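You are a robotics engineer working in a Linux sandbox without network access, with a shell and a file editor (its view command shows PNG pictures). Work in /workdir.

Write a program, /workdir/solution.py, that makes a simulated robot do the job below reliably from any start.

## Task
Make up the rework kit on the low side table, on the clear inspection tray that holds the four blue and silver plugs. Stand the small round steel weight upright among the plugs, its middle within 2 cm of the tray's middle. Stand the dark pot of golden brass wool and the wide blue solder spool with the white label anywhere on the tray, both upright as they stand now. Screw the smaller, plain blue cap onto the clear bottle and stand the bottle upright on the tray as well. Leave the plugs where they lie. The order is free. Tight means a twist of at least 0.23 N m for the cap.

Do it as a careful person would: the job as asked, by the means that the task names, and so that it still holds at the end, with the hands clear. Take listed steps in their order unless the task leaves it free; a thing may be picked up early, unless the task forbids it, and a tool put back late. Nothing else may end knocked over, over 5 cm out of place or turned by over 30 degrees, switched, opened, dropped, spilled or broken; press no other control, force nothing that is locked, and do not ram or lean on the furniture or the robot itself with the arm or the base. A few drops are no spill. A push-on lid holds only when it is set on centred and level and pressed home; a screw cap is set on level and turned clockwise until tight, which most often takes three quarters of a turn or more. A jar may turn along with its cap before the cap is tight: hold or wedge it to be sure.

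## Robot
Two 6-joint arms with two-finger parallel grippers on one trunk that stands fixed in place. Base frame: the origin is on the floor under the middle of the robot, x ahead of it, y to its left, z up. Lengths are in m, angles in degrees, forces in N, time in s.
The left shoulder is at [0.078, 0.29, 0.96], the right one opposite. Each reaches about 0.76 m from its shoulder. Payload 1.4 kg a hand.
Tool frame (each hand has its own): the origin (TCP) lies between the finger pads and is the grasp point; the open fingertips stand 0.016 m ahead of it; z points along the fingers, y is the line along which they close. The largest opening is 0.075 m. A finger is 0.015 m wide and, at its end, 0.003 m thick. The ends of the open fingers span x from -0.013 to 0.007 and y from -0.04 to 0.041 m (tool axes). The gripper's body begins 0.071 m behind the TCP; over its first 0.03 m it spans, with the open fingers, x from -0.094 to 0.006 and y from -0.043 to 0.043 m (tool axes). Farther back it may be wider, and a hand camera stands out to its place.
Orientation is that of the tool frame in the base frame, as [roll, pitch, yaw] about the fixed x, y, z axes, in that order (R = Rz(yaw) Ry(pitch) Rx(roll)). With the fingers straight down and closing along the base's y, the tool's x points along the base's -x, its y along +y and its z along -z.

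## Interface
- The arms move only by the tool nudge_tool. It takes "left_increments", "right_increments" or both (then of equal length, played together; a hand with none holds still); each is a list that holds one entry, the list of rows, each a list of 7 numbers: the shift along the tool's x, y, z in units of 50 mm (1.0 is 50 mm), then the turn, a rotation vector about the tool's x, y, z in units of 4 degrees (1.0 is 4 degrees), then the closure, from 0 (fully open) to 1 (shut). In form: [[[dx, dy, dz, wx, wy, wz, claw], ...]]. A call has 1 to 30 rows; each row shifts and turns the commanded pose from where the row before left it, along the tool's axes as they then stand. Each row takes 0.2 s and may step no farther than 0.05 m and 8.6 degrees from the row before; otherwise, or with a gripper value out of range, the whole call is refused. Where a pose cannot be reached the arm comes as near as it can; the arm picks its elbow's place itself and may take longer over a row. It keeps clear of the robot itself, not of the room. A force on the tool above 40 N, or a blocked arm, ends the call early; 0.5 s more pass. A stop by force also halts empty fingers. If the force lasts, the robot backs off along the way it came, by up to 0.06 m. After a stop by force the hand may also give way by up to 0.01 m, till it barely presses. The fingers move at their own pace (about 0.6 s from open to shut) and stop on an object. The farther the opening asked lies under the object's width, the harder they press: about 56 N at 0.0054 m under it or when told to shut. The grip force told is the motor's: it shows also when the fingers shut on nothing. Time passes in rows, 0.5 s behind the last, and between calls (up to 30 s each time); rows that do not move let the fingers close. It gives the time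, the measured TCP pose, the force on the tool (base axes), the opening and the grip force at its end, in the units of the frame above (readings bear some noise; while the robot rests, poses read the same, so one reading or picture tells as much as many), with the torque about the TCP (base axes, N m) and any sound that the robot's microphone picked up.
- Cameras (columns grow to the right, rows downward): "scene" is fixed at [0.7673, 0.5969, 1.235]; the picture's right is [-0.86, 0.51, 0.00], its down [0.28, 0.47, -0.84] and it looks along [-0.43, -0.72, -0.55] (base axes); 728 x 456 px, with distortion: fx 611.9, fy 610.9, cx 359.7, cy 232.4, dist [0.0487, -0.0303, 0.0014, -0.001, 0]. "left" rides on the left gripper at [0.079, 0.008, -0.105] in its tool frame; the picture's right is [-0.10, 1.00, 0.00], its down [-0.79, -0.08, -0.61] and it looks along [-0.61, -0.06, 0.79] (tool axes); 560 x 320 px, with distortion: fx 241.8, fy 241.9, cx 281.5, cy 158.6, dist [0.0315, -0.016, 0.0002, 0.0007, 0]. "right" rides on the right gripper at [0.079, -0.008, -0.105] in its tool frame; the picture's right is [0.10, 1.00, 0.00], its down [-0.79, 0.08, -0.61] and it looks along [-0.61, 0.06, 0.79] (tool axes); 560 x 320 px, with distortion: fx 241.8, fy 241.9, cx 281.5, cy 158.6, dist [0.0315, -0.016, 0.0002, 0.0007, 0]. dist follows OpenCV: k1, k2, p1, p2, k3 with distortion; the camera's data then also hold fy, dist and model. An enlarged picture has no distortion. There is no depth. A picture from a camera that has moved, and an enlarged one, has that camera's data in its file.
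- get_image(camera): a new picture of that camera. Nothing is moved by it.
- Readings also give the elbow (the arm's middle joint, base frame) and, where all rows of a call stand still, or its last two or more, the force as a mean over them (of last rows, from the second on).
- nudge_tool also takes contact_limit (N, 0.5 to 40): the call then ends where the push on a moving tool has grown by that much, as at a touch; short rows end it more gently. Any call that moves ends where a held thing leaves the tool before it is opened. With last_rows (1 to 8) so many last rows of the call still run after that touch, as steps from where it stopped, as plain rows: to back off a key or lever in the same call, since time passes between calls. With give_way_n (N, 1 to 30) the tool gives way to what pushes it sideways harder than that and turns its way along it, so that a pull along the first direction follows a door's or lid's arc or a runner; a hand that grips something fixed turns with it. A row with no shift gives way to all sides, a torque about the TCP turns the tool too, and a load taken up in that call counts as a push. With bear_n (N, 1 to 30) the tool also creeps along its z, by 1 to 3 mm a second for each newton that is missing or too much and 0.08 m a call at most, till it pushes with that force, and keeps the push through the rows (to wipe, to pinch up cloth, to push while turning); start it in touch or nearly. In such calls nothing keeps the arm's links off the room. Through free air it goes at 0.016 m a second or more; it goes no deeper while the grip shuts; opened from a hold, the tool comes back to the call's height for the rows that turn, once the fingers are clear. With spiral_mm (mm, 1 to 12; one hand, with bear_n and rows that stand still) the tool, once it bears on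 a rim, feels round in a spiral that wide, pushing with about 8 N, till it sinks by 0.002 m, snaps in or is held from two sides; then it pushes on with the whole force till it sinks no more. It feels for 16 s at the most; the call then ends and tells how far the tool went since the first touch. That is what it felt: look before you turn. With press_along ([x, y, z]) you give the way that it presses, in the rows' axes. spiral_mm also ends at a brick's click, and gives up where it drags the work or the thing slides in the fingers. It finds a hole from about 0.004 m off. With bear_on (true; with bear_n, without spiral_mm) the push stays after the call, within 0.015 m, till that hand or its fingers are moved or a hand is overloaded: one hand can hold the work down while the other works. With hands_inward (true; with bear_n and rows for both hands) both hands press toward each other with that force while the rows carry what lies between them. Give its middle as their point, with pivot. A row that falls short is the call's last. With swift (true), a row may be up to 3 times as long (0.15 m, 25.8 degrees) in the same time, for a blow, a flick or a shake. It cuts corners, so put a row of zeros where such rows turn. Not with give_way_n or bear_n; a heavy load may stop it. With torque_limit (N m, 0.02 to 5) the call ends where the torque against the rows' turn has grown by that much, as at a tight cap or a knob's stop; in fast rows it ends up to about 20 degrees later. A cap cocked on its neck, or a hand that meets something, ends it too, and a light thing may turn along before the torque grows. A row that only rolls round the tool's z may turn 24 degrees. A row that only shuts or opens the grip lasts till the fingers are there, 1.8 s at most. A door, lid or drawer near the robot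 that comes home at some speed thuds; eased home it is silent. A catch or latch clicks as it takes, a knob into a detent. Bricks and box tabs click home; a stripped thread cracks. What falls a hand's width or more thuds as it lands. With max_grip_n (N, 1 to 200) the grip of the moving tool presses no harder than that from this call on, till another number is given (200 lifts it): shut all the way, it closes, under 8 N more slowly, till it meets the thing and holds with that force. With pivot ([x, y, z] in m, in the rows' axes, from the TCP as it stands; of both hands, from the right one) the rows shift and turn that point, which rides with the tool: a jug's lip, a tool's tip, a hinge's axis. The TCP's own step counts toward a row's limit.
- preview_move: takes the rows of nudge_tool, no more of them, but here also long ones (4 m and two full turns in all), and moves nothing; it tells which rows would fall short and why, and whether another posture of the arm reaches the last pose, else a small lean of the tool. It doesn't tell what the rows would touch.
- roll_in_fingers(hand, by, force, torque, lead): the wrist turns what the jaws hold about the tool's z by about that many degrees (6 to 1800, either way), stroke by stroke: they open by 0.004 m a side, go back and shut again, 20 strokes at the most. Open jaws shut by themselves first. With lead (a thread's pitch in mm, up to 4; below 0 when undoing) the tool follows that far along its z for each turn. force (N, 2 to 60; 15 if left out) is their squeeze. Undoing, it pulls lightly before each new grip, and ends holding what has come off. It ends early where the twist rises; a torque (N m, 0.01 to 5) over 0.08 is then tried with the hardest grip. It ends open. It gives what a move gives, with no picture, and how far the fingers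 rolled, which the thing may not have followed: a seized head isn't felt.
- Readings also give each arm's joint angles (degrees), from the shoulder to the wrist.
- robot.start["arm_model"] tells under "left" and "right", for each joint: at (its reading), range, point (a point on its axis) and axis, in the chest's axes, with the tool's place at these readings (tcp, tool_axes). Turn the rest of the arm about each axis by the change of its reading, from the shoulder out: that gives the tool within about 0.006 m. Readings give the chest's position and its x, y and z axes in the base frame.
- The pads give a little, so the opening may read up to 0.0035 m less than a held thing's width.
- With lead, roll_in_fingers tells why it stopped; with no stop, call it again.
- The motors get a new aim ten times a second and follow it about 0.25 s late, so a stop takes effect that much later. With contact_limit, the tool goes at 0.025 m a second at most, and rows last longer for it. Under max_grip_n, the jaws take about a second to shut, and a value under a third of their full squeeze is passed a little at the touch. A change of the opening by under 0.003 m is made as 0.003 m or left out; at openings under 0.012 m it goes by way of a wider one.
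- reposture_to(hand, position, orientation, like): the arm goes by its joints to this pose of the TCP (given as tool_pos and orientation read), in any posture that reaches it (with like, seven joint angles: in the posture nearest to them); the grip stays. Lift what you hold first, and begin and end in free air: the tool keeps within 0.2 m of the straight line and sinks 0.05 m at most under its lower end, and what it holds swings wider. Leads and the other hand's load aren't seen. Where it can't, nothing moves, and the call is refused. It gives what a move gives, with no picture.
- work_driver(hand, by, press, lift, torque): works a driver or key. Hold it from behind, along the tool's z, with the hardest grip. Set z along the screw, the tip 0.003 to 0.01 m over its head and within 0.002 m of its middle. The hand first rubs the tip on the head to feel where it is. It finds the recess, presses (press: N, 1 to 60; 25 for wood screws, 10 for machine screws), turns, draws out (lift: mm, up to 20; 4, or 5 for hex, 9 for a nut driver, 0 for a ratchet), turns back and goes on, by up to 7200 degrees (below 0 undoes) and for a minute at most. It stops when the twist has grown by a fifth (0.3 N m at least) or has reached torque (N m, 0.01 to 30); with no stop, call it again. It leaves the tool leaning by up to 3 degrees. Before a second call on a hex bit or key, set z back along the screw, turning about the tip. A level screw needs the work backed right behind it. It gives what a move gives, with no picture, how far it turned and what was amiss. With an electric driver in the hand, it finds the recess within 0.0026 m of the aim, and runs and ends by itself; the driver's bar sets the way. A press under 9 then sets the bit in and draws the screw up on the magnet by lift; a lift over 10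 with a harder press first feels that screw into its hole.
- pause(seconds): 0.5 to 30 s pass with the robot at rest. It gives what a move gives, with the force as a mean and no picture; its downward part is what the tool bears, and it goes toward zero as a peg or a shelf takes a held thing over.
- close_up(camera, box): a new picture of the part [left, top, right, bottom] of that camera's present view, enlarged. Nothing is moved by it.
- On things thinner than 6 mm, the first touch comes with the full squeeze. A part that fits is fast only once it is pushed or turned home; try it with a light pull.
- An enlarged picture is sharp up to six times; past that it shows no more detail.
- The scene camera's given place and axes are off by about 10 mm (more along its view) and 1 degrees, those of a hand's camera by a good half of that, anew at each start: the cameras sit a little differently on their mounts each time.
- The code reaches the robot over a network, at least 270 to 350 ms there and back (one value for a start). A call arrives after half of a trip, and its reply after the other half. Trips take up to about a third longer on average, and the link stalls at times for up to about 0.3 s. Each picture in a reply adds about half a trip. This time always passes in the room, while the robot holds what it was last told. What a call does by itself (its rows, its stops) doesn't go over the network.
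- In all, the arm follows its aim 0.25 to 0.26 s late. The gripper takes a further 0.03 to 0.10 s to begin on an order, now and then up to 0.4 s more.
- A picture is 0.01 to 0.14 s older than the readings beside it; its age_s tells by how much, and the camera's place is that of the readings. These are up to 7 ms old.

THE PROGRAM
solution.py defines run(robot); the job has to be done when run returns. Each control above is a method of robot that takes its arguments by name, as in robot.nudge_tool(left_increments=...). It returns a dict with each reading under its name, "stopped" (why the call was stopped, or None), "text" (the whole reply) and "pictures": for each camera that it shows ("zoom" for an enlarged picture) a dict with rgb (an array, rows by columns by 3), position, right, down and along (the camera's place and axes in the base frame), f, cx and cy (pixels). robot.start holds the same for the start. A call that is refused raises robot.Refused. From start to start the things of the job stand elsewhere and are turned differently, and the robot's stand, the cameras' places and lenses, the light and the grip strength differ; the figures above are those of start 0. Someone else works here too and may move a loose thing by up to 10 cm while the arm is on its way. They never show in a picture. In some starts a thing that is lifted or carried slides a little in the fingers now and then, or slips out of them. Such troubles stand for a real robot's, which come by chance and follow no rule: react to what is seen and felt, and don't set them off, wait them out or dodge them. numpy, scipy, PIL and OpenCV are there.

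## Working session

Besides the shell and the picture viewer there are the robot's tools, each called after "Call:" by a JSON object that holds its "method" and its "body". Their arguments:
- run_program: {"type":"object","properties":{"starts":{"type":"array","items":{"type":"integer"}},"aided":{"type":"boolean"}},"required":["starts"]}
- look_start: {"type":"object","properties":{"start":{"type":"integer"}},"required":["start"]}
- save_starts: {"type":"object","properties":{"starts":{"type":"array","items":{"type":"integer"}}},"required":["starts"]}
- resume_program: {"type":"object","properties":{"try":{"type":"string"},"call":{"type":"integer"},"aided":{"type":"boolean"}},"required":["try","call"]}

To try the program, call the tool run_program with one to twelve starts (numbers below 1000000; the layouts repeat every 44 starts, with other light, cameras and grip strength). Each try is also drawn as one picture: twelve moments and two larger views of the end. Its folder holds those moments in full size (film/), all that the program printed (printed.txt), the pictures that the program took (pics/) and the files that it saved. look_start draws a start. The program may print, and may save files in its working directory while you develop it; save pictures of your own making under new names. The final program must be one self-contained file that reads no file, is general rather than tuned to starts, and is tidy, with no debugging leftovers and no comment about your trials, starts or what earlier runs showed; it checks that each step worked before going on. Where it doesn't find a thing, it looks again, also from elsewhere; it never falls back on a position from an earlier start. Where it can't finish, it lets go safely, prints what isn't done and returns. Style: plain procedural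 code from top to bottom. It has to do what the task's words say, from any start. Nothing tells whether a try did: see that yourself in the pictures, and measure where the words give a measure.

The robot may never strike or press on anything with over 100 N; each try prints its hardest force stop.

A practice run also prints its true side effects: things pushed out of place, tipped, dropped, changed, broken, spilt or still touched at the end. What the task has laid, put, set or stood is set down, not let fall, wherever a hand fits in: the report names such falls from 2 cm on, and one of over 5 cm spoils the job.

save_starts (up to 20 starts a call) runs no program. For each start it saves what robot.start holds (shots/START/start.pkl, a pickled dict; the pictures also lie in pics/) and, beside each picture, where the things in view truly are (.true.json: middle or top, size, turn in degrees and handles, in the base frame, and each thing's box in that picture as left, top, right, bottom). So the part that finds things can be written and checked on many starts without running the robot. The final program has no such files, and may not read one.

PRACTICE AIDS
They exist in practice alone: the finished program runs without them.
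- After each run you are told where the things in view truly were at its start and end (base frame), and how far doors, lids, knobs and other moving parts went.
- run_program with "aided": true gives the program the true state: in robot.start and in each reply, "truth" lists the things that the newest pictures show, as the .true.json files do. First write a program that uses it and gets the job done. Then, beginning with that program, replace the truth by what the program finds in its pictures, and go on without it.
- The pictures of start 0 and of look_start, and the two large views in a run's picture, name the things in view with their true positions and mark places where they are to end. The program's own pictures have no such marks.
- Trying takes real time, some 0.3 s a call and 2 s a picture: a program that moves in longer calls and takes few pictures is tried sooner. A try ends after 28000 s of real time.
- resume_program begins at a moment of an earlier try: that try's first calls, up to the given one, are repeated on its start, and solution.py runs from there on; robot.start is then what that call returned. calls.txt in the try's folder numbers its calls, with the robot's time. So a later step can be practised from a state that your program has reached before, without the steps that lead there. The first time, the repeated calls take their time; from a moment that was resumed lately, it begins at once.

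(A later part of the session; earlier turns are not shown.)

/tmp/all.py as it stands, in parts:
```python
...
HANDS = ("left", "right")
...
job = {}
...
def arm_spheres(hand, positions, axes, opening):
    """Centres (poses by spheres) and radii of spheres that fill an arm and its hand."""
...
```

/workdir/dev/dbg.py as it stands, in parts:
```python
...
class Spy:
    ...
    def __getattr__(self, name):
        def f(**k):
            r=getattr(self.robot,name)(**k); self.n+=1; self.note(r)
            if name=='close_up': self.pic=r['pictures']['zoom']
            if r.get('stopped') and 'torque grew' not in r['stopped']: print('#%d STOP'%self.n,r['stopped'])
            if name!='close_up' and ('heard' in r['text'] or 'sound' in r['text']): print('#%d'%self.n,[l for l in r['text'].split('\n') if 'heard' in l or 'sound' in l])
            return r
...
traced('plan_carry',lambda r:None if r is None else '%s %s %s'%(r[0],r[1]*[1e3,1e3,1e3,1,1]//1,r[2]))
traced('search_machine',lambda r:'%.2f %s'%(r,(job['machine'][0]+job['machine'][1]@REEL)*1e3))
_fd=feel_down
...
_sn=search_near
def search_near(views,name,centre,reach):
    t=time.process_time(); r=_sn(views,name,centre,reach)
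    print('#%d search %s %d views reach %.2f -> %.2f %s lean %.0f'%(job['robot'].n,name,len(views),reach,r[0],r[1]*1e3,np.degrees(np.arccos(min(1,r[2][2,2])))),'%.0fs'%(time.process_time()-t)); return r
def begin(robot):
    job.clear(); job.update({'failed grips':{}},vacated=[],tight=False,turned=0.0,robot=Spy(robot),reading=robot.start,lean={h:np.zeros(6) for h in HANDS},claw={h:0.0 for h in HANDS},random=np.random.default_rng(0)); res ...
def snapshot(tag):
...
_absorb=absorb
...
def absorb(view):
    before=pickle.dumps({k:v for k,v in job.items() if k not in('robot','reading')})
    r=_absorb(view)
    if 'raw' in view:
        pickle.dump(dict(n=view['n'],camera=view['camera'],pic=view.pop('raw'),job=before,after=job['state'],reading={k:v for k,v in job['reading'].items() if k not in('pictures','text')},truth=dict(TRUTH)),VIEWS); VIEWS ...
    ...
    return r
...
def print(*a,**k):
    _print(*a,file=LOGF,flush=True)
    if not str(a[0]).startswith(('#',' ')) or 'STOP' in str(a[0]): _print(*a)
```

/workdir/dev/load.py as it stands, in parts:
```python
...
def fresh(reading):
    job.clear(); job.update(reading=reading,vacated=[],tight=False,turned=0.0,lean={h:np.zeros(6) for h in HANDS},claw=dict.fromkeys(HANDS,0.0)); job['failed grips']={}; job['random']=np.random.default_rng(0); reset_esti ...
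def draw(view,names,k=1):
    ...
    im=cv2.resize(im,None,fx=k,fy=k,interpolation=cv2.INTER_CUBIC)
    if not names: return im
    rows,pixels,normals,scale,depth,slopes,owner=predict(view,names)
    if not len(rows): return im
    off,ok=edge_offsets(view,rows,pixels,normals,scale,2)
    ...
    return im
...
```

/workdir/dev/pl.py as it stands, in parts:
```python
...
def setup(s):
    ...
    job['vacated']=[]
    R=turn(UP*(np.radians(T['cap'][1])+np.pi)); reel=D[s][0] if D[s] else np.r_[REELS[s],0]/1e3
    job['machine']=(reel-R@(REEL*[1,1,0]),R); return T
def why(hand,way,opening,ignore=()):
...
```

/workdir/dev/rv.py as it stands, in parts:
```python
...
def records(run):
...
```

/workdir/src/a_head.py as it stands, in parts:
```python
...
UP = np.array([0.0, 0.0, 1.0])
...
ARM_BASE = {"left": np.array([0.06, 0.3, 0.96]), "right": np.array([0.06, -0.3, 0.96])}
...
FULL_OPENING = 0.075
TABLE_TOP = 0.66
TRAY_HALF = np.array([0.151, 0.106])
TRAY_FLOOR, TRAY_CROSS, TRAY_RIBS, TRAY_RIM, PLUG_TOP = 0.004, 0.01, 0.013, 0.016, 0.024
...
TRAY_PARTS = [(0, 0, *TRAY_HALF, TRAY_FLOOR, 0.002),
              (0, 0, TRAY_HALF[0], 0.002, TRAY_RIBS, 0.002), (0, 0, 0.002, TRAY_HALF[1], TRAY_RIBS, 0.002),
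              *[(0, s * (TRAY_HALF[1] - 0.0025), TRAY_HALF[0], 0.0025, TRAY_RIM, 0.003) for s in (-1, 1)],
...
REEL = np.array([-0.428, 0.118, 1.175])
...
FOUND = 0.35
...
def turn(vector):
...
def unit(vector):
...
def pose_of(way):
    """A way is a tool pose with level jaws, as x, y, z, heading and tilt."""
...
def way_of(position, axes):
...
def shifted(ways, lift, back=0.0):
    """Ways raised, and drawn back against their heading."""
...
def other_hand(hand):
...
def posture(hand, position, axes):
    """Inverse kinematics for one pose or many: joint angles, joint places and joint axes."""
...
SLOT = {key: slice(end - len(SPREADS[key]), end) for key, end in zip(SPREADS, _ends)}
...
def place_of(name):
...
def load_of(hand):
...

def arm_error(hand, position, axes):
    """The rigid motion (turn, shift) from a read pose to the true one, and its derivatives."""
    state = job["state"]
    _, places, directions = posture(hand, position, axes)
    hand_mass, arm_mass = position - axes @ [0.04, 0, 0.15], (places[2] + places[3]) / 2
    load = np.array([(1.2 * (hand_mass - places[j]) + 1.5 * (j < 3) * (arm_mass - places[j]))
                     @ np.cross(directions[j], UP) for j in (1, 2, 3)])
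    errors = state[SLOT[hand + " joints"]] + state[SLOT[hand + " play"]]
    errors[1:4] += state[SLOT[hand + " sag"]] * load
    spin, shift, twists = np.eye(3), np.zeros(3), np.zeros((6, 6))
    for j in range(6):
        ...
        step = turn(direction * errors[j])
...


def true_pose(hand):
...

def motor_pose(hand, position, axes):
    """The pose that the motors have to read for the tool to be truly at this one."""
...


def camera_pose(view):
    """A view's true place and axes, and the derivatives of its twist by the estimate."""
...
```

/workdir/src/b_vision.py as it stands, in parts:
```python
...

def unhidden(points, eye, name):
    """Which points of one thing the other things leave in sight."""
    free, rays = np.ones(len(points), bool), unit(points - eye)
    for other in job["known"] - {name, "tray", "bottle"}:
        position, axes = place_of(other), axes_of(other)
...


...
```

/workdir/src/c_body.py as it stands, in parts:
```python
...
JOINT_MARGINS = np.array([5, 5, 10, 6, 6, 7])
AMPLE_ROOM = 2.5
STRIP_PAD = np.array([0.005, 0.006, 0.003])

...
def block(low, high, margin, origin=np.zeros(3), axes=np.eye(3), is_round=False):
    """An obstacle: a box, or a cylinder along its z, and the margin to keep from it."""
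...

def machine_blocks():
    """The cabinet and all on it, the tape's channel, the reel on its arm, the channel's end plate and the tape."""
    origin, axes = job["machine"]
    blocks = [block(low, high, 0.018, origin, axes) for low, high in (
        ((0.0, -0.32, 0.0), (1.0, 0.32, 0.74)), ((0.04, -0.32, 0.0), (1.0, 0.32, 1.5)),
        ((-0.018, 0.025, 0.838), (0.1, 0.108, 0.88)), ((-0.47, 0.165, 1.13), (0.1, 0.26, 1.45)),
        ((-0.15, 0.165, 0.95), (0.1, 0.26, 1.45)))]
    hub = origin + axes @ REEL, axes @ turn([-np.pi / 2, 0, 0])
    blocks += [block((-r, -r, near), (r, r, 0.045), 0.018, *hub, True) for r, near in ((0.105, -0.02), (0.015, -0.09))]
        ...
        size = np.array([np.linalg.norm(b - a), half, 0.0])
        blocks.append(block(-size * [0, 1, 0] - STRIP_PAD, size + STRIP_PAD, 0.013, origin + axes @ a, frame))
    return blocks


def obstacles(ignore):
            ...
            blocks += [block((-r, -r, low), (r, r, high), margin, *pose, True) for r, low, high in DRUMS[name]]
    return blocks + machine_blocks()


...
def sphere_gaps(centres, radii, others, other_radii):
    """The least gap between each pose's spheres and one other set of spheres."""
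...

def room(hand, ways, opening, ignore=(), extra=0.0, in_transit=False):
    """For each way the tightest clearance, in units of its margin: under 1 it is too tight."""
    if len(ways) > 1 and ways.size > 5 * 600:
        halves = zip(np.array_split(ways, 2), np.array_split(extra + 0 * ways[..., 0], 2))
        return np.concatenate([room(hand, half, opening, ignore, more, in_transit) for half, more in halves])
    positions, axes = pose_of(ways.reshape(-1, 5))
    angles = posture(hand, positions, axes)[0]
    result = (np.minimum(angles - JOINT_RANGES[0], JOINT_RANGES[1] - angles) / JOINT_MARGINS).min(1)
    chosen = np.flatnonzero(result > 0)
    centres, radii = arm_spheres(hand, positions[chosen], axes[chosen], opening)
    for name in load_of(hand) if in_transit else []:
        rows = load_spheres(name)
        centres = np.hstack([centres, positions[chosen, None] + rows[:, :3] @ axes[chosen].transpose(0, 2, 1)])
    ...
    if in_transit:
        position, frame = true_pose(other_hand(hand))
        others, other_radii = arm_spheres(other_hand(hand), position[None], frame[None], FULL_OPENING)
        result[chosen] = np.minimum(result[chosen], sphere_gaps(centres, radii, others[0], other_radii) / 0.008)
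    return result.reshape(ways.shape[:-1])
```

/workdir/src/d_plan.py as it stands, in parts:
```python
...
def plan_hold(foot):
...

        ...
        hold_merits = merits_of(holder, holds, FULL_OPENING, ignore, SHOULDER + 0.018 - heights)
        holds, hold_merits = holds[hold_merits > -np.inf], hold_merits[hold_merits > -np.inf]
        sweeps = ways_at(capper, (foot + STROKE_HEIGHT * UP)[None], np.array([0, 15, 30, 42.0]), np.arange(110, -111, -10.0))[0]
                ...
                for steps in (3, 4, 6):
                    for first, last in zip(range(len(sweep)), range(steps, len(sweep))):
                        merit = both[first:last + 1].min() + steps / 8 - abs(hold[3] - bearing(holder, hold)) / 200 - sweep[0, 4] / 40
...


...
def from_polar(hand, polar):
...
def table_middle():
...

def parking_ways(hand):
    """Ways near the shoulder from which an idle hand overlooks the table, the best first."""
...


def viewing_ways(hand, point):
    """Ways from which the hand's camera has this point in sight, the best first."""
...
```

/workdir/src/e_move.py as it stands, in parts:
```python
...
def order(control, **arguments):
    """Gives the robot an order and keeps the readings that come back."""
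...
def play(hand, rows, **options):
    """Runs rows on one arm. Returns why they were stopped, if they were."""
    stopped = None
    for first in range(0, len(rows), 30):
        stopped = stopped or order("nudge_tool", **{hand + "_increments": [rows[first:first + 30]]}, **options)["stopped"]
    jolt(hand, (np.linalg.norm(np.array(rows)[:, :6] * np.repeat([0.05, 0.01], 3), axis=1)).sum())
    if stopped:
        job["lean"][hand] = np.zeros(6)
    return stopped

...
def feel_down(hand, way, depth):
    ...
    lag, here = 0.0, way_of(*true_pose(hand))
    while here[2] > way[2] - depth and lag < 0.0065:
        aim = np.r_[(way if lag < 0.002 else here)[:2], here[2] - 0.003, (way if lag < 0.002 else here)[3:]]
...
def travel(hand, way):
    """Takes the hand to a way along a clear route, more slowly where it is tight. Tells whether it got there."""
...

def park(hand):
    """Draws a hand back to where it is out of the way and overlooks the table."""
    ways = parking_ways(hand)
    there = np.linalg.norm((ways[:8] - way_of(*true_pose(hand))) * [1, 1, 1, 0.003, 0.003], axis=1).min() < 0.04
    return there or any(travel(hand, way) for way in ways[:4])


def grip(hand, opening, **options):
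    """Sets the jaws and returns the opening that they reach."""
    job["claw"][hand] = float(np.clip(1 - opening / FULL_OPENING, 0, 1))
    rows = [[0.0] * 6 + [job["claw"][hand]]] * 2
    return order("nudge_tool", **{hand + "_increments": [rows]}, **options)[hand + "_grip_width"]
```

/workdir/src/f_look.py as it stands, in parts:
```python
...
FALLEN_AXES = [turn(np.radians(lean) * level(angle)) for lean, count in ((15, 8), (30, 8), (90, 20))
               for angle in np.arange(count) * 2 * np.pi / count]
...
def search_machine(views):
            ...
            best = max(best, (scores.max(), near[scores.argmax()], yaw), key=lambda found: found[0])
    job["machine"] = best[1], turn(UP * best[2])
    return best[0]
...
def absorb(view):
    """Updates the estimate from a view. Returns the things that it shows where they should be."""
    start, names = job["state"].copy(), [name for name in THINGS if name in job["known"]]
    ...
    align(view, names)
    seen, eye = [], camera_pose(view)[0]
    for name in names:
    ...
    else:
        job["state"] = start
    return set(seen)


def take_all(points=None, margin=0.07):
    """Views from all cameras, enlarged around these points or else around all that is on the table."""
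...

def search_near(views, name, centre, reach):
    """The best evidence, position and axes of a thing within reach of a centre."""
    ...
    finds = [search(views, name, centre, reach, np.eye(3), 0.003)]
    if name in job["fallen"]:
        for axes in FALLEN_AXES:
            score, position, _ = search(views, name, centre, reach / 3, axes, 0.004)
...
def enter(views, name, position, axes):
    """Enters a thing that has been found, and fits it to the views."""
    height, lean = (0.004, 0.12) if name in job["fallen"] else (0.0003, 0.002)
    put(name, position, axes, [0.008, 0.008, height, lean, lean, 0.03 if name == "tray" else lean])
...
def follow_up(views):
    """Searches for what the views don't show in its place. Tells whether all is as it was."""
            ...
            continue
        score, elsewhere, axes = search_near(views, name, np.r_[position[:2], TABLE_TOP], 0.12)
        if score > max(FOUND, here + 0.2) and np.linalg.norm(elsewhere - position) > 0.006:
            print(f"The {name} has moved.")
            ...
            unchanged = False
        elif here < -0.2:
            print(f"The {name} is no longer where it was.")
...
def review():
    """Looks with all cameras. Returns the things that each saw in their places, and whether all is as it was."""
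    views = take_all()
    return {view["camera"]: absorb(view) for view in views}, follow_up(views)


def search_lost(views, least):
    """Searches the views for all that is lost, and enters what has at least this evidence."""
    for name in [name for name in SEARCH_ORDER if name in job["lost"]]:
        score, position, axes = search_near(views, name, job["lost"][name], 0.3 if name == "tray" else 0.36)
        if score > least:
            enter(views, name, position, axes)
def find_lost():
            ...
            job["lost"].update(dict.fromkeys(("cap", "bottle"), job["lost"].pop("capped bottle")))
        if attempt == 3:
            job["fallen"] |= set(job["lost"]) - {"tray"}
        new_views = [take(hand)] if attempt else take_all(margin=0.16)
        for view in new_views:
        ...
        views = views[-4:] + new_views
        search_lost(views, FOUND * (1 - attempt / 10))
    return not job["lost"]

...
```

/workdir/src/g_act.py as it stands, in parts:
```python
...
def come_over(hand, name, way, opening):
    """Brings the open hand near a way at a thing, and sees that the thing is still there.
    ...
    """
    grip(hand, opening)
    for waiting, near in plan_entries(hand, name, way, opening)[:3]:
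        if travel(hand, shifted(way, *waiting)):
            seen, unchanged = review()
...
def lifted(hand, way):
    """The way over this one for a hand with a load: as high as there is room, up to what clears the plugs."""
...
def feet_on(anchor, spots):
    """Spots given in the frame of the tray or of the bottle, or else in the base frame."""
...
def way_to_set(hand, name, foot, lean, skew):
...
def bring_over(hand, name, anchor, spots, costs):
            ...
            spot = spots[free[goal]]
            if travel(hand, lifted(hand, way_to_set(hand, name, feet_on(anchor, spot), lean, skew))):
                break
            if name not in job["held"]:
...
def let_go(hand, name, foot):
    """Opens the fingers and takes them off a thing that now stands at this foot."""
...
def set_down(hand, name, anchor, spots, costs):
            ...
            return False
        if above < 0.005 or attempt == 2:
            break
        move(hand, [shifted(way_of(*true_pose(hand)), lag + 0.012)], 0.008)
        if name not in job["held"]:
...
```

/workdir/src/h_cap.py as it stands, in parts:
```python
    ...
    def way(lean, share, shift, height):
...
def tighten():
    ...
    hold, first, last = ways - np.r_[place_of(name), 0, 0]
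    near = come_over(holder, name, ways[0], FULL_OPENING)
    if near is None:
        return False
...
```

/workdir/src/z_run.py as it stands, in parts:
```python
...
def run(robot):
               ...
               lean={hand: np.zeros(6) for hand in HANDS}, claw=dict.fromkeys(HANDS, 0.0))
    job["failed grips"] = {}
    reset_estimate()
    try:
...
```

```bash
cd /workdir && cat runs/028_start15/log.txt | cut -c1-220 | head -150
```

```text
#0 search tray 1 views reach 0.30 -> 0.19 [ 682. -108.  660.] lean 0 0s
#0 search spool 1 views reach 0.36 -> 0.33 [ 526. -134.  660.] lean 0 1s
#0 search pot 1 views reach 0.36 -> 0.33 [436. -38. 660.] lean 0 1s
#0 search cap 1 views reach 0.36 -> 0.28 [ 430. -110.  660.] lean 0 1s
#4-4 search_machine() -> 0.89 [ 688.1  119.  1175. ] 6s 
#4-5 travel(left [224. 343. 910. -56.  28.]) -> True 0s 
#5-6 travel(right [ 207. -215.  910.   20.   28.]) -> True 0s 
#9-9 search_machine() -> 1.24 [ 680.7  109.9 1175. ] 10s 
#9 search bottle 5 views reach 0.36 -> 1.28 [ 383.4 -207.7  660. ] lean 0 3s
#9 search weight 5 views reach 0.36 -> 0.88 [434.4  23.3 660. ] lean 0 2s
#9-9 find_lost() -> True 0s 
#0-9 survey() -> None 28s cap[-8 -5  0] spo[-9 -7  0] pot[-7 -6  0] wei[-6 -7  0] bot[-8 -5  0] tra[-10  -9   0]
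#9-9 plan_carry(weight) -> right [434.  24. 682.  40.  51.] None 0s 
#10-11 travel(right [410.   3. 734.  40.  51.]) -> True 0s 
#14 search bottle 3 views reach 0.12 -> 0.38 [ 322.3 -149.1  660. ] lean 0 0s
The bottle has moved.
#11-14 review() -> False s:cpstw l:cptw r:ptw 1s cap[-8 -6  0] spo[-9 -7  0] pot[-7 -7  0] wei[-6 -7  0] bot[-6 -5  0] tra[-10 -10   0]
#9-14 come_over(right weight [434.  24. 682.  40.  51.]) -> None 2s 
#9-14 take_up(right weight [434.  24. 682.  40.  51.]) -> False 2s 
#9-14 do_step(weight) -> False 2s 
#14-15 travel(right [ 262. -246.  910.   39.   28.]) -> True 0s 
#16-19 review() -> True s:bcpstw l:cpstw r:bcstw 1s cap[-8 -6  0] spo[-9 -8  0] pot[-7 -7  0] wei[-6 -8  0] bot[-6 -5  0] tra[-10 -10   0]
#19-19 find_lost() -> True 0s 
#19-19 plan_carry(weight) -> right [433.  23. 682.  40.  51.] None 0s 
#20-21 travel(right [433.  23. 734.  40.  51.]) -> True 0s 
#21-24 review() -> True s:bcpst l:bcptw r:tw 1s cap[-8 -6  0] spo[-9 -7  0] pot[-7 -7  0] wei[-6 -8  0] bot[-6 -5  0] tra[-10 -10   0]
#19-24 come_over(right weight [433.  23. 682.  40.  51.]) -> [22.  0.] 1s 
#24-28 go_in(right weight [ 0.  0. 23. 40. 51.]) -> True 0s 
#19-30 take_up(right weight [433.  23. 682.  40.  51.]) -> True 2s 
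#30-31 travel(right [ 649. -126.  733.  -16.   51.]) -> True 1s 
#31-34 review() -> True s:bcpstw l:cpstw r:tw 1s cap[-9 -6  0] spo[-10  -8   0] pot[-8 -7  1] wei[-10 -10  -2] bot[-7 -5  0] tra[-11 -10   0]
#34-34 find_lost() -> True 0s 
#44 touch -1.2 7.6 weight est [5.4 2.5 8.8] true [ 5.  1. 10.] F [-7.0, -4.1, 3.1]
#30-46 set_down(right weight tray) -> True 3s 
#19-46 do_step(weight) -> True 5s 
#46-47 travel(right [ 262. -246.  910.   32.   28.]) -> True 0s 
#51 search weight 3 views reach 0.12 -> 0.13 [ 654.2 -127.   673. ] lean 0 0s
#48-51 review() -> True s:bcpst l:bcpstw r:bcstw 1s cap[-9 -6  0] spo[-10  -8   0] pot[-8 -7  1] wei[-11  -9   0] bot[-7 -5  0] tra[-11 -10   0]
#51-51 find_lost() -> True 0s 
#51-51 plan_carry(pot) -> right [399. -48. 683. -44.  56.] None 1s 
#52-54 travel(right [375. -26. 735. -44.  56.]) -> True 0s 
#57 search weight 3 views reach 0.12 -> 0.24 [ 557.9 -244.4  676. ] lean 0 0s
#54-57 review() -> True s:bcpst l:cpstw r:bcpst 1s cap[-9 -6  0] spo[-10  -8   0] pot[-8 -7  1] wei[-11  -9   0] bot[-7 -5  0] tra[-11 -10   0]
#51-57 come_over(right pot [399. -48. 683. -44.  56.]) -> [22.  0.] 1s 
#57-65 go_in(right pot [  0.   0.  23. -44.  56.]) -> True 0s 
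#51-67 take_up(right pot [399. -48. 683. -44.  56.]) -> True 2s 
#67-69 travel(right [ 595. -224.  710.    0.   56.]) -> True 1s 
#72 search bottle 3 views reach 0.12 -> 0.24 [ 316.9 -151.8  660. ] lean 0 0s
#69-72 review() -> True s:t l:bcpstw r:tw 1s cap[-9 -7  0] spo[-10  -8   0] pot[-13  -9   0] wei[-11 -10  -1] bot[-8 -6  0] tra[-12 -11   0]
#72-72 find_lost() -> True 0s 
#82 touch -0.2 8.5 pot est [-45.5 -97.6   3.7] true [-45.  -98.    4.5] F [-4.3, -0.6, 4.4]
#67-84 set_down(right pot tray) -> True 3s 
#51-84 do_step(pot) -> True 8s 
#84-85 travel(right [ 262. -246.  910.   17.   28.]) -> True 1s 
#88 search pot 3 views reach 0.12 -> -0.07 [ 604.7 -223.3  664. ] lean 0 0s
#88 search weight 3 views reach 0.12 -> 0.17 [ 653.7 -125.4  673. ] lean 0 0s
#85-88 review() -> True s:bcst l:bcpstw r:bpstw 1s cap[-9 -7  0] spo[-11  -8   0] pot[-13  -9   0] wei[-11 -10  -1] bot[-8 -6  0] tra[-12 -11   0]
#88-88 find_lost() -> True 0s 
#88-88 plan_carry(spool) -> right [ 489. -150.  692.   31.   40.] None 1s 
#89-90 travel(right [ 467. -163.  748.   31.   40.]) -> True 0s 
#93 search pot 3 views reach 0.12 -> -0.13 [ 601.7 -223.5  664. ] lean 0 0s
#93 search weight 3 views reach 0.12 -> 0.11 [ 653.6 -125.6  673. ] lean 0 0s
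#93 search bottle 3 views reach 0.12 -> 0.32 [ 316.7 -151.8  660. ] lean 0 0s
#90-93 review() -> True s:bstw l:bcpstw r:cpstw 1s cap[-10  -7   0] spo[-11  -8   0] pot[-13  -9   0] wei[-11 -11  -1] bot[-8 -6  0] tra[-12 -11   0]
#88-93 come_over(right spool [ 489. -150.  692.   31.   40.]) -> [26.  0.] 2s 
#93-100 go_in(right spool [ 0.  0. 32. 31. 40.]) -> True 1s 
#88-102 take_up(right spool [ 489. -150.  692.   31.   40.]) -> True 2s 
#102-103 travel(right [598. -29. 734.  26.  40.]) -> True 1s 
#106 search pot 3 views reach 0.12 -> -0.32 [ 608.2 -232.5  664. ] lean 0 0s
The pot is no longer where it was.
#103-106 review() -> False s:bctw l:bcpst r:stw 1s cap[-9 -7  0] spo[ -9 -12   0] wei[-11 -11  -1] bot[-8 -6  0] tra[-11 -11   0]
#109 search pot 3 views reach 0.36 -> 0.07 [ 926.2 -343.5  660. ] lean 0 2s
#109-111 travel(left [ 489. -115.  759.  -44.   45.]) -> True 1s 
#112 search pot 4 views reach 0.36 -> 0.02 [ 914.2 -583.5  660. ] lean 0 3s
#112-113 travel(left [ 489. -115.  759.  -44.   45.]) -> True 1s 
#114 search pot 5 views reach 0.36 -> 0.03 [ 602.2 -226.5  664. ] lean 0 3s
#114-115 travel(left [ 474. -183.  781.  -50.   45.]) -> True 1s 
#116 search pot 5 views reach 0.36 -> 1.00 [ 596.2 -217.5  664. ] lean 0 12s
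#106-116 find_lost() -> True 24s 
#116-117 travel(right [598. -29. 734.  34.  40.]) -> True 2s 
#120 search pot 3 views reach 0.12 -> -0.20 [ 607.5 -225.   664. ] lean 0 1s
#117-120 review() -> True s:bctw l:bpstw r:sw 2s cap[-9 -7  0] spo[ -6 -10  -1] pot[-10 -11   0] wei[-11 -11  -1] bot[-8 -6  0] tra[-11 -11   0]
#120-120 find_lost() -> True 0s 
#127 touch 29.0 8.9 spool est [-49.3  98.7  33. ] true [-53.  98.  33.] F [0.3, -0.3, 0.4]
#131 search pot 3 views reach 0.12 -> -0.19 [ 607.7 -225.1  664. ] lean 0 1s
#128-131 review() -> True s:bctw l:bpstw r:sw 2s cap[-9 -7  0] spo[ -8 -11  -1] pot[-10 -11   0] wei[-11 -11  -1] bot[-8 -6  0] tra[-11 -11   0]
#136 touch 25.3 9.1 spool est [-50.8  97.3  29.3] true [-54.  97.  30.] F [-6.3, -2.1, -0.2]
#140 search pot 3 views reach 0.12 -> -0.22 [ 607.8 -225.1  664. ] lean 0 1s
#137-140 review() -> True s:bctw l:bcpstw r:sw 2s cap[-9 -7  0] spo[ -7 -10  -1] pot[-10 -11   0] wei[-11 -11  -1] bot[-8 -6  0] tra[-11 -11   0]
#145 touch 25.4 8.8 spool est [-48.7  98.6  29.4] true [-53.  98.  30.] F [-5.4, -2.9, -0.5]
#102-147 set_down(right spool tray) -> True 36s 
#88-147 do_step(spool) -> True 40s 
#147-149 travel(right [ 262. -246.  910.   27.   28.]) -> True 3s 
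#149-151 travel(left [224. 343. 910. -61.  28.]) -> True 0s 
#154 search pot 3 views reach 0.12 -> 0.01 [ 603.8 -224.1  664. ] lean 0 1s
#151-154 review() -> True s:bct l:bcpstw r:bcpstw 1s cap[-9 -7  0] spo[ -8 -10   0] pot[-11 -10   0] wei[-11 -11  -1] bot[-8 -6  0] tra[-11 -11   0]
#154-154 find_lost() -> True 0s 
#154-154 plan_carry(pot) -> right [ 603. -225.  686.   -5.   56.] None 0s 
#155-156 travel(right [ 570. -222.  716.   -5.   56.]) -> True 0s 
#159 search pot 3 views reach 0.12 -> -0.25 [ 604.  -224.1  664. ] lean 0 1s
The pot is no longer where it was.
#159 search bottle 3 views reach 0.12 -> 0.24 [ 316.8 -151.6  660. ] lean 0 0s
#156-159 review() -> False s:t l:bcpstw r:pstw 2s cap[-9 -7  0] spo[ -8 -10   0] wei[-11 -11  -1] bot[-8 -6  0] tra[-11 -11   0]
#154-159 come_over(right pot [ 603. -225.  686.   -5.   56.]) -> None 2s 
#154-159 take_up(right pot [ 603. -225.  686.   -5.   56.]) -> False 2s 
#154-159 do_step(pot) -> False 3s 
#159-160 travel(right [ 262. -246.  910.   34.   28.]) -> True 0s 
#160-163 review() -> True s:bct l:bcstw r:bcstw 1s cap[-9 -7  0] spo[ -8 -10   0] wei[-11 -11  -1] bot[-8 -6  0] tra[-11 -11   0]
#166 search pot 3 views reach 0.36 -> 0.07 [ 604.  -224.1  664. ] lean 0 6s
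#166-167 travel(right [ 484. -186.  796.  -19.   30.]) -> True 0s 
#168 search pot 4 views reach 0.36 -> 0.45 [ 604.  -224.1  664. ] lean 0 7s
#163-168 find_lost() -> True 15s 
#168-168 plan_carry(cap) -> right [ 390. -123.  681.   70.    0.] None 0s 
#169-170 travel(right [ 390. -123.  734.   70.    0.]) -> True 1s 
#173 search pot 3 views reach 0.12 -> -0.24 [ 606.3 -229.7  664. ] lean 0 1s
The pot is no longer where it was.
#170-173 review() -> False s:bct l:cpstw r:bcst 2s cap[-9 -7  0] spo[ -8 -10   0] wei[-11 -11  -1] bot[-8 -6  0] tra[-11 -11   0]
#168-173 come_over(right cap [ 390. -123.  681.   70.    0.]) -> None 2s 
#168-173 take_up(right cap [ 390. -123.  681.   70.    0.]) -> False 2s 
#168-173 do_step(cap) -> False 3s 
#173-174 travel(right [ 262. -246.  910.   34.   28.]) -> True 1s 
#175-178 review() -> True s:bct l:cstw r:bcstw 1s cap[-9 -7  0] spo[ -9 -10   0] wei[-11 -11  -1] bot[-8 -6  0] tra[-11 -11   0]
#181 search pot 3 views reach 0.36 -> 0.01 [ 603.3 -223.7  664. ] lean 0 6s
#181-182 travel(right [ 483. -185.  796.  -19.   30.]) -> True 1s 
#183 search pot 4 views reach 0.36 -> 0.38 [ 603.3 -223.7  664. ] lean 0 7s
#178-183 find_lost() -> True 15s 
#183-183 plan_carry(cap) -> left [ 390. -123.  681. -132.   46.] None 0s 
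#184-186 travel(left [ 409. -102.  734. -132.   46.]) -> True 1s 
#189 search spool 3 views reach 0.12 -> 0.12 [600.5 -27.5 664. ] lean 0 0s
#189 search pot 3 views reach 0.12 -> -0.14 [ 606.  -223.5  664. ] lean 0 1s
#189 search weight 3 views reach 0.12 -> 0.30 [ 654.  -125.8  673. ] lean 0 0s
#186-189 review() -> True s:btw l:bc r:ptw 2s cap[-9 -7  0] spo[ -9 -11   0] pot[-12  -9   0] wei[-11 -11  -1] bot[-8 -6  0] tra[-11 -11   0]
#183-189 come_over(left cap [ 390. -123.  681. -132.   46.]) -> [23.  0.] 2s 
#189-198 go_in(left cap [   0.    0.   21. -132.   46.]) -> False 1s 
#183-200 take_up(left cap [ 390. -123.  681. -132.   46.]) -> False 3s 
#183-200 do_step(cap) -> False 4s 
#200-201 travel(right [ 262. -246.  910.   28.   28.]) -> True 1s 
#201-203 travel(left [224. 343. 910. -61.  28.]) -> True 0s 
#207 search pot 3 views reach 0.12 -> -0.01 [ 603.1 -223.5  664. ] lean 0 1s
#207 search weight 3 views reach 0.12 -> 0.19 [ 654.  -125.8  673. ] lean 0 0s
#204-207 review() -> True s:bct l:bcpstw r:bcpstw 2s cap[-9 -7  0] spo[ -9 -10   0] pot[-12 -10   0] wei[-11 -11  -1] bot[-9 -6  0] tra[-11 -11  -1]
#207-207 find_lost() -> True 0s 
#207-207 plan_carry(pot) -> right [ 603. -224.  686.  -34.   51.] None 3s 
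#208-210 travel(right [ 577. -207.  716.  -34.   51.]) -> True 1s 
#213 search pot 3 views reach 0.12 -> -0.03 [ 603.2 -223.5  664. ] lean 0 1s
#210-213 review() -> True s:bct l:bcpstw r:bcptw 2s cap[-9 -7  0] spo[ -9 -10   0] pot[-12 -10   0] wei[-11 -11  -1] bot[-8 -6  0] tra[-11 -11  -1]
#207-213 come_over(right pot [ 603. -224.  686.  -34.   51.]) -> [22.  0.] 2s 
#213-219 go_in(right pot [  0.   0.  23. -34.  51.]) -> True 1s 
#207-221 take_up(right pot [ 603. -224.  686.  -34.   51.]) -> True 3s 
#221-222 travel(right [ 596. -226.  703.  -40.   49.]) -> True 1s 
```

```bash
cd /workdir/dev && export OMP_NUM_THREADS=1 OPENBLAS_NUM_THREADS=1 && cat > rr3.py <<'E'
from rv import *
import os
for run in sys.argv[1:]:
    if not os.path.exists('/workdir/runs/%s/views.pkl'%run): continue
    out=[]
    for rec in records(run):
        r=rec['reading']; job.clear(); job.update(pickle.loads(rec['job']),reading=r)
        if max(job['claw'].values())==1 and not job['held'] and rec['camera']!='scene' and job['claw'][rec['camera']]<1:
            gs=[]
            try:
              for f in (true_pose,read_pose):
                S=[arm_spheres(h,f(h)[0][None],f(h)[1][None],r[h+'_grip_width']) for h in HANDS]
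                d=np.linalg.norm(S[0][0][0][:,None]-S[1][0][0],axis=2)-S[0][1][:,None]-S[1][1]; gs.append(d.min()*1e3)
              out.append('%d:%.0f/%.0f%s'%(rec['n'],*gs,'!' if [k for k in r if 'reach' in k] else ''))
            except Exception as e: pass
    print(run,' '.join(out))
E
python rr3.py $(cd ../runs; ls -d 023* 026* 027* 028*)
```

```text
023_start1 
023_start15 
023_start16 
023_start19 159:23/20 161:15/7 165:12/-4
023_start20 
023_start24 
023_start3 
023_start30 
023_start32 169:24/22 171:18/4 174:9/-2
023_start37 
023_start4 
023_start6 178:29/36 180:26/25 185:18/16
026_start14 
026_start17 
026_start2 
026_start21 
026_start25 
026_start27 
026_start29 
026_start31 
026_start33 
026_start4 
026_start43 
026_start9 
027_start15 
027_start38 
028_start15 
028_start16 209:19/19 212:13/10 215:8/5
028_start30 167:24/23 169:23/20 171:11/2
028_start4 
```

```bash
cd /workdir && python - <<'E'
import re
def sub(f,a,b,n=1):
    s=open('src/'+f).read(); assert s.count(a)>=1,(f,a); assert n!=1 or s.count(a)==1,(f,a,s.count(a)); open('src/'+f,'w').write(s.replace(a,b))
# ribs
sub('a_head.py','(0, 0, TRAY_HALF[0], 0.002, TRAY_RIBS, 0.002), (0, 0, 0.002, TRAY_HALF[1], TRAY_RIBS, 0.002),','(0, 0, TRAY_HALF[0], 0.002, TRAY_CROSS, 0.005), (0, 0, 0.002, TRAY_HALF[1], TRAY_CROSS, 0.005),')
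# joint errors
sub('a_head.py','''def arm_error(hand, position, axes):
    """The rigid motion (turn, shift) from a read pose to the true one, and its derivatives."""
    state = job["state"]
    _, places, directions = posture(hand, position, axes)
    hand_mass, arm_mass = position - axes @ [0.04, 0, 0.15], (places[2] + places[3]) / 2
    load = np.array([(1.2 * (hand_mass - places[j]) + 1.5 * (j < 3) * (arm_mass - places[j]))
                     @ np.cross(directions[j], UP) for j in (1, 2, 3)])
    errors = state[SLOT[hand + " joints"]] + state[SLOT[hand + " play"]]
    errors[1:4] += state[SLOT[hand + " sag"]] * load
''','''def joint_errors(hand, position, axes):
    """For one pose or many: the joints' errors, the loads that make three of them sag, their places and axes."""
    state = job["state"]
    _, places, directions = posture(hand, position, axes)
    hand_mass, arm_mass = position - axes @ [0.04, 0, 0.15], places[..., 2:4, :].mean(-2)
    levers = sum(weights * (mass[..., None, :] - places[..., 1:4, :])
                 for mass, weights in ((hand_mass, 1.2), (arm_mass, np.array([[1.5], [1.5], [0]]))))
    load = (levers * np.cross(directions[..., 1:4, :], UP)).sum(-1)
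    errors = state[SLOT[hand + " joints"]] + state[SLOT[hand + " play"]] + 0 * places[..., 0]
    errors[..., 1:4] += state[SLOT[hand + " sag"]] * load
    return errors, load, places, directions


def as_read(hand, positions, axes):
    """Near enough, the poses that the motors read when the tool is truly at these."""
    errors, _, places, directions = joint_errors(hand, positions, axes)
    spins = -errors[..., None] * directions
    return positions + np.cross(spins, positions[:, None] - places).sum(1), turn(spins.sum(1)) @ axes


def arm_error(hand, position, axes):
    """The rigid motion (turn, shift) from a read pose to the true one, and its derivatives."""
    errors, load, places, directions = joint_errors(hand, position, axes)
''')
# machine parts
sub('c_body.py','''def machine_blocks():
    """The cabinet and all on it, the tape's channel, the reel on its arm, the channel's end plate and the tape."""
    origin, axes = job["machine"]
    blocks = [block(low, high, 0.018, origin, axes) for low, high in (
        ((0.0, -0.32, 0.0), (1.0, 0.32, 0.74)), ((0.04, -0.32, 0.0), (1.0, 0.32, 1.5)),
        ((-0.018, 0.025, 0.838), (0.1, 0.108, 0.88)), ((-0.47, 0.165, 1.13), (0.1, 0.26, 1.45)),
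        ((-0.15, 0.165, 0.95), (0.1, 0.26, 1.45)))]
    hub''','''def put_machine(origin, axes):
    """Keeps the machine's solid parts (cabinet, channel, reel, end plate, tape) and the space that the rest takes."""
    space = [block(low, high, 0.018, origin, axes) for low, high in (
        ((0.04, -0.32, 0.0), (1.0, 0.32, 1.5)), ((-0.47, 0.165, 1.13), (0.1, 0.26, 1.45)),
        ((-0.15, 0.165, 0.95), (0.1, 0.26, 1.45)))]
    blocks = [block(low, high, 0.018, origin, axes) for low, high in (
        ((0.0, -0.32, 0.0), (1.0, 0.32, 0.74)), ((-0.018, 0.025, 0.838), (0.1, 0.108, 0.88)))]
    hub''')
sub('c_body.py','''origin + axes @ a, frame))
    return blocks
''','''origin + axes @ a, frame))
    job["machine"] = blocks + space
    job["machine boxes"] = [np.array(column) for column in zip(*blocks)][:3]
''')
sub('c_body.py','return blocks + machine_blocks()','return blocks + job["machine"]')
sub('f_look.py','job["machine"] = best[1], turn(UP * best[2])','put_machine(best[1], turn(UP * best[2]))')
sub('b_vision.py','''def unhidden(points, eye, name):
    """Which points of one thing the other things leave in sight."""
    free, rays = np.ones(len(points), bool), unit(points - eye)
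''','''def behind_machine(points, eye):
    middles, axes, halves = job["machine boxes"]
    eyes, slowness = (eye - middles[:, None]) @ axes, 1 / ((points - eye) @ axes + 1e-12)
    centres, spans = -eyes * slowness, halves[:, None] * abs(slowness)
    return (np.maximum((centres - spans).max(2), 0) < np.minimum((centres + spans).min(2), 1)).any(0)


def unhidden(points, eye, name):
    """Which points of one thing the machine and the other things leave in sight."""
    free, rays = np.ones(len(points), bool), unit(points - eye)
    if "machine" in job and name != "machine":
        free = ~behind_machine(points, eye)
''')
# room
sub('c_body.py','''def room(hand, ways, opening, ignore=(), extra=0.0, in_transit=False):
    """For each way the tightest clearance, in units of its margin: under 1 it is too tight."""
''','''def read_room(hand, positions, axes, opening, other_pose):
    """The robot keeps its arms apart as they are read: for each pose that gap, in units of its margin."""
    others, other_radii = arm_spheres(other_hand(hand), *as_read(other_hand(hand), *other_pose), FULL_OPENING)
    gaps = sphere_gaps(*arm_spheres(hand, *as_read(hand, positions, axes), opening), others[0], other_radii)
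    return (gaps + 0.01) / 0.022


def room(hand, ways, opening, ignore=(), extra=0.0, in_transit=False, other_way=None):
    """For each way the tightest clearance, in units of its margin: under 1 it is too tight.

    In transit the hand's load counts too, and so does the other arm, where it is or else at the way given.
    """
''')
sub('c_body.py','room(hand, half, opening, ignore, more, in_transit) for half','room(hand, half, opening, ignore, more, in_transit, other_way) for half')
sub('c_body.py','''    angles = posture(hand, positions, axes)[0]
    result =''','''    angles = posture(hand, positions, axes)[0] - np.degrees(joint_errors(hand, positions, axes)[0])
    result =''')
sub('c_body.py','''    for name in load_of(hand) if in_transit else []:
''','''    from_base = np.linalg.norm((centres - ARM_BASE[hand])[:, :-ARM_SPHERES, :2], axis=2).min(1)
    result[chosen] = np.minimum(result[chosen], (from_base - 0.075) / 0.02)
    for name in load_of(hand) if in_transit else []:
''')
sub('c_body.py','''        position, frame = true_pose(other_hand(hand))
        others, other_radii = arm_spheres(other_hand(hand), position[None], frame[None], FULL_OPENING)
        result[chosen] = np.minimum(result[chosen], sphere_gaps(centres, radii, others[0], other_radii) / 0.008)
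''','''        other_pose = pose_of((present_way(other_hand(hand)) if other_way is None else other_way)[None])
        others, other_radii = arm_spheres(other_hand(hand), *other_pose, FULL_OPENING)
        gaps = sphere_gaps(centres, radii, others[0], other_radii)
        result[chosen] = np.minimum(result[chosen], gaps / 0.008)
        near = chosen[gaps < 0.08]
        if len(near):
            result[near] = np.minimum(result[near], read_room(hand, positions[near], axes[near], opening, other_pose))
''')
sub('c_body.py','AMPLE_ROOM = 2.5\n','AMPLE_ROOM, ARM_SPHERES = 2.5, 13\n')
sub('a_head.py','''def motor_pose(''','''def present_way(hand):
    return way_of(*true_pose(hand))


def motor_pose(''')
import glob
for f in glob.glob('src/[b-z]_*.py'):
    s=open(f).read(); s=re.sub(r'way_of\(\*true_pose\((\w+)\)\)',r'present_way(\1)',s); open(f,'w').write(s)
# parking
s=open('src/d_plan.py').read()
a=s.index('def parking_ways'); b=s.index('def viewing_ways')
s=s[:a]+'''def parking_ways(hand, busy):
    """Ways near the shoulder where an idle hand overlooks the table, clear of the other's busy ways, the best first."""
    side = 1 if hand == "left" else -1
    swing, radius, z, aside, tilt = np.array(list(itertools.product(
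        range(-45, 46, 15), (0.17, 0.21), (0.91, 0.95, 1.0), (-20, 0, 15, 30), (10, 28)))).T
    ways = from_polar(hand, np.column_stack([side * swing, radius, z, 0 * z, tilt]))
    toward = table_middle() - ways[:, :3]
    ways[:, 3] = np.degrees(np.arctan2(toward[:, 1], toward[:, 0])) + side * aside
    rooms = np.min([room(hand, ways, FULL_OPENING, (), 0.01, True, way) for way in busy], 0)
    costs = (abs(swing - 15) + abs(aside)) / 60 + 3 * radius + 2 * z - tilt / 30
    return ways[np.argsort(costs - np.minimum(3 * rooms - 2, np.minimum(rooms, 1.6)))]


'''+s[b:]
open('src/d_plan.py','w').write(s)
sub('e_move.py','''def park(hand):
    """Draws a hand back to where it is out of the way and overlooks the table."""
    ways = parking_ways(hand)
    there = np.linalg.norm((ways[:8] - present_way(hand)) * [1, 1, 1, 0.003, 0.003], axis=1).min() < 0.04
    return there or any(travel(hand, way) for way in ways[:4])
''','''def park(hand):
    """Draws a hand back to where it is out of the way and overlooks the table."""
    ways = parking_ways(hand, [present_way(other_hand(hand))])
    if np.linalg.norm((ways[:8] - present_way(hand)) * [1, 1, 1, 0.003, 0.003], axis=1).min() > 0.04:
        any(travel(hand, way) for way in ways[:4])


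def make_room(hand, ways):
    """Has the other hand, if it is idle, keep clear of this one at these ways."""
    idle = other_hand(hand)
    rooms = [room(idle, present_way(idle)[None], FULL_OPENING, (), 0.01, True, way) for way in (present_way(hand), *ways)]
    if job["claw"][idle] < 1 and min(rooms[1:]) < min(rooms[0], 1.5):
        any(travel(idle, way) for way in parking_ways(idle, [present_way(hand), *ways])[:4])
''')
sub('e_move.py','''        stopped = stopped or order("nudge_tool", **{hand + "_increments": [rows[first:first + 30]]}, **options)["stopped"]
''','''        reading = order("nudge_tool", **{hand + "_increments": [rows[first:first + 30]]}, **options)
        stopped = reading["stopped"] or next((key for key in reading if "out of reach" in key), None)
        if stopped:
            job["lean"][hand] = np.zeros(6)
            break
''')
sub('e_move.py','''    stopped = None
    for first''','''    for first''')
sub('e_move.py','''    if stopped:
        job["lean"][hand] = np.zeros(6)
    return stopped''','''    return stopped''')
sub('e_move.py','while here[2] > way[2] - depth and lag < 0.0065:','while here[2] > way[2] - depth and lag < (0.0065 if here[2] < way[2] - depth + 0.008 else 0.014):')
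# acting
sub('g_act.py','''    grip(hand, opening)
    for waiting, near in''','''    grip(hand, opening)
    make_room(hand, shifted(np.tile(way, (3, 1)), [0, 0.06, 0.02], [0, 0.02, 0.07]))
    for waiting, near in''')
sub('g_act.py','''            if travel(hand, lifted(hand, way_to_set(hand, name, feet_on(anchor, spot), lean, skew))):
''','''            way = way_to_set(hand, name, feet_on(anchor, spot), lean, skew)
            make_room(hand, shifted(np.tile(way, (3, 1)), [0, 0.06, 0.02], [0, 0.02, 0.07]))
            if travel(hand, lifted(hand, way)):
''')
sub('g_act.py','''        if above < 0.005 or attempt == 2:
            break
''','''        if above < 0.005 * (attempt + 1):
            let_go(hand, name, np.r_[place_of(name)[:2], feet_on(anchor, spot)[2]])
            return True
''')
sub('g_act.py','''        review()
    let_go(hand, name, np.r_[place_of(name)[:2], feet_on(anchor, spot)[2]])
    return True
''','''        review()
    return False
''')
# looking
sub('f_look.py','''    if not names:
        return set()
''','''    view["seen"] = []
    if not names:
        return
''')
sub('f_look.py','"""Updates the estimate from a view. Returns the things that it shows where they should be."""','"""Updates the estimate from a view, and notes the things that it shows where they should be."""')
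sub('f_look.py','seen, eye = [], camera_pose(view)[0]','seen, eye = view["seen"], camera_pose(view)[0]')
sub('f_look.py','''        job["state"] = start
    return set(seen)
''','''        job["state"] = start
''')
sub('f_look.py','''    views = take_all()
    return {view["camera"]: absorb(view) for view in views}, follow_up(views)''','''    views = take_all()
    for view in views:
        absorb(view)
    return {view["camera"]: view["seen"] for view in views}, follow_up(views)''')
sub('f_look.py','''        score, elsewhere, axes = search_near(views, name, np.r_[position[:2], TABLE_TOP], 0.12)
        if score > max(FOUND, here + 0.2) and np''','''        witnesses = sum(name in view["seen"] for view in views)
        score, elsewhere, axes = search_near(views, name, np.r_[position[:2], TABLE_TOP], 0.12, name in job["fallen"])
        if score > max(FOUND, here + 0.2, 0.25 * witnesses) and np''')
sub('f_look.py','elif here < -0.2:','elif here < -0.2 - 0.3 * witnesses:')
sub('f_look.py','def search_near(views, name, centre, reach):','def search_near(views, name, centre, reach, may_lean=False):')
sub('f_look.py','''    if name in job["fallen"]:
        for axes in FALLEN_AXES:''','''    if may_lean:
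        for axes in FALLEN_AXES:''')
sub('f_look.py','''    height, lean = (0.004''','''    if axes[2, 2] < 0.99:
        job["fallen"].add(name)
    height, lean = (0.004''')
sub('f_look.py','''def search_lost(views, least):''','''def search_lost(views, least, may_lean=False):''')
sub('f_look.py','''        score, position, axes = search_near(views, name, job["lost"][name], 0.3 if name == "tray" else 0.36)
        if score > least:''','''        reach = 0.3 if name == "tray" else 0.36
        score, position, axes = search_near(views, name, job["lost"][name], reach, may_lean or name in job["fallen"])
        if score > least:''')
sub('f_look.py','''        if attempt == 3:
            job["fallen"] |= set(job["lost"]) - {"tray"}
''','')
sub('f_look.py','''        search_lost(views, FOUND * (1 - attempt / 10))
    return not job["lost"]''','''        search_lost(views, FOUND * (1 - attempt / 10), attempt > 2)
        if attempt and (attempt == 6 or not job["lost"]):
            park(hand)
    return not job["lost"]''')
# holds
sub('d_plan.py','''        holds, hold_merits = holds[hold_merits > -np.inf]''','''        for failed in job["failed holds"]:
            hold_merits -= 0.5 * (np.linalg.norm((holds - failed) * [1, 1, 0.5, 0.002, 0.001], axis=-1) < 0.02)
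        holds, hold_merits = holds[hold_merits > -np.inf]''')
sub('h_cap.py','''    near = come_over(holder, name, ways[0], FULL_OPENING)
''','''    job["failed holds"].append(ways[0])
    near = come_over(holder, name, ways[0], FULL_OPENING)
''')
s=open('src/d_plan.py').read().replace('for failed in job["failed holds"]','for tried in job["tried holds"]').replace('(holds - failed)','(holds - tried)'); open('src/d_plan.py','w').write(s)
sub('h_cap.py','job["failed holds"]','job["tried holds"]')
sub('z_run.py','    job["failed grips"] = {}\n','    job["failed grips"], job["tried holds"] = {}, []\n')
E
sed -i "s/job\['machine'\]=(reel-R@(REEL\*\[1,1,0\]),R)/put_machine(reel-R@(REEL*[1,1,0]),R)/" dev/pl.py
sed -i "s/job\['failed grips'\]={};/job['failed grips']={}; job['tried holds']=[];/" dev/load.py
python - <<'E'
s=open('/workdir/dev/dbg.py').read()
s=s.replace("(job['machine'][0]+job['machine'][1]@REEL)*1e3","job['machine'][2][0]*1e3")
s=s.replace("def search_near(views,name,centre,reach):\n    t=time.process_time(); r=_sn(views,name,centre,reach)","def search_near(views,name,centre,reach,*a):\n    t=time.process_time(); r=_sn(views,name,centre,reach,*a)")
s=s.replace("job.update({'failed grips':{}}","job.update({'failed grips':{},'tried holds':[]}")
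s=s.replace("    r=_absorb(view)\n","    _absorb(view); r=view['seen']\n")
s=s.replace("            if name!='close_up' and ('heard'","            for k in r:\n                if 'out of reach' in k: print('#%d SHORT'%self.n,k[:5],r[k])\n            if name!='close_up' and ('heard'")
s=s.replace("or 'STOP' in str(a[0])","or 'STOP' in str(a[0]) or 'SHORT' in str(a[0])")
open('/workdir/dev/dbg.py','w').write(s)
E
grep -n "absorb(" src/*.py | grep -v "^.*: *absorb"; grep -n "make_room" -A3 src/e_move.py | head -20
```

```text
src/f_look.py:104:def absorb(view):
122:def make_room(hand, ways):
123-    """Has the other hand, if it is idle, keep clear of this one at these ways."""
124-    idle = other_hand(hand)
125-    rooms = [room(idle, present_way(idle)[None], FULL_OPENING, (), 0.01, True, way) for way in (present_way(hand), *ways)]
```

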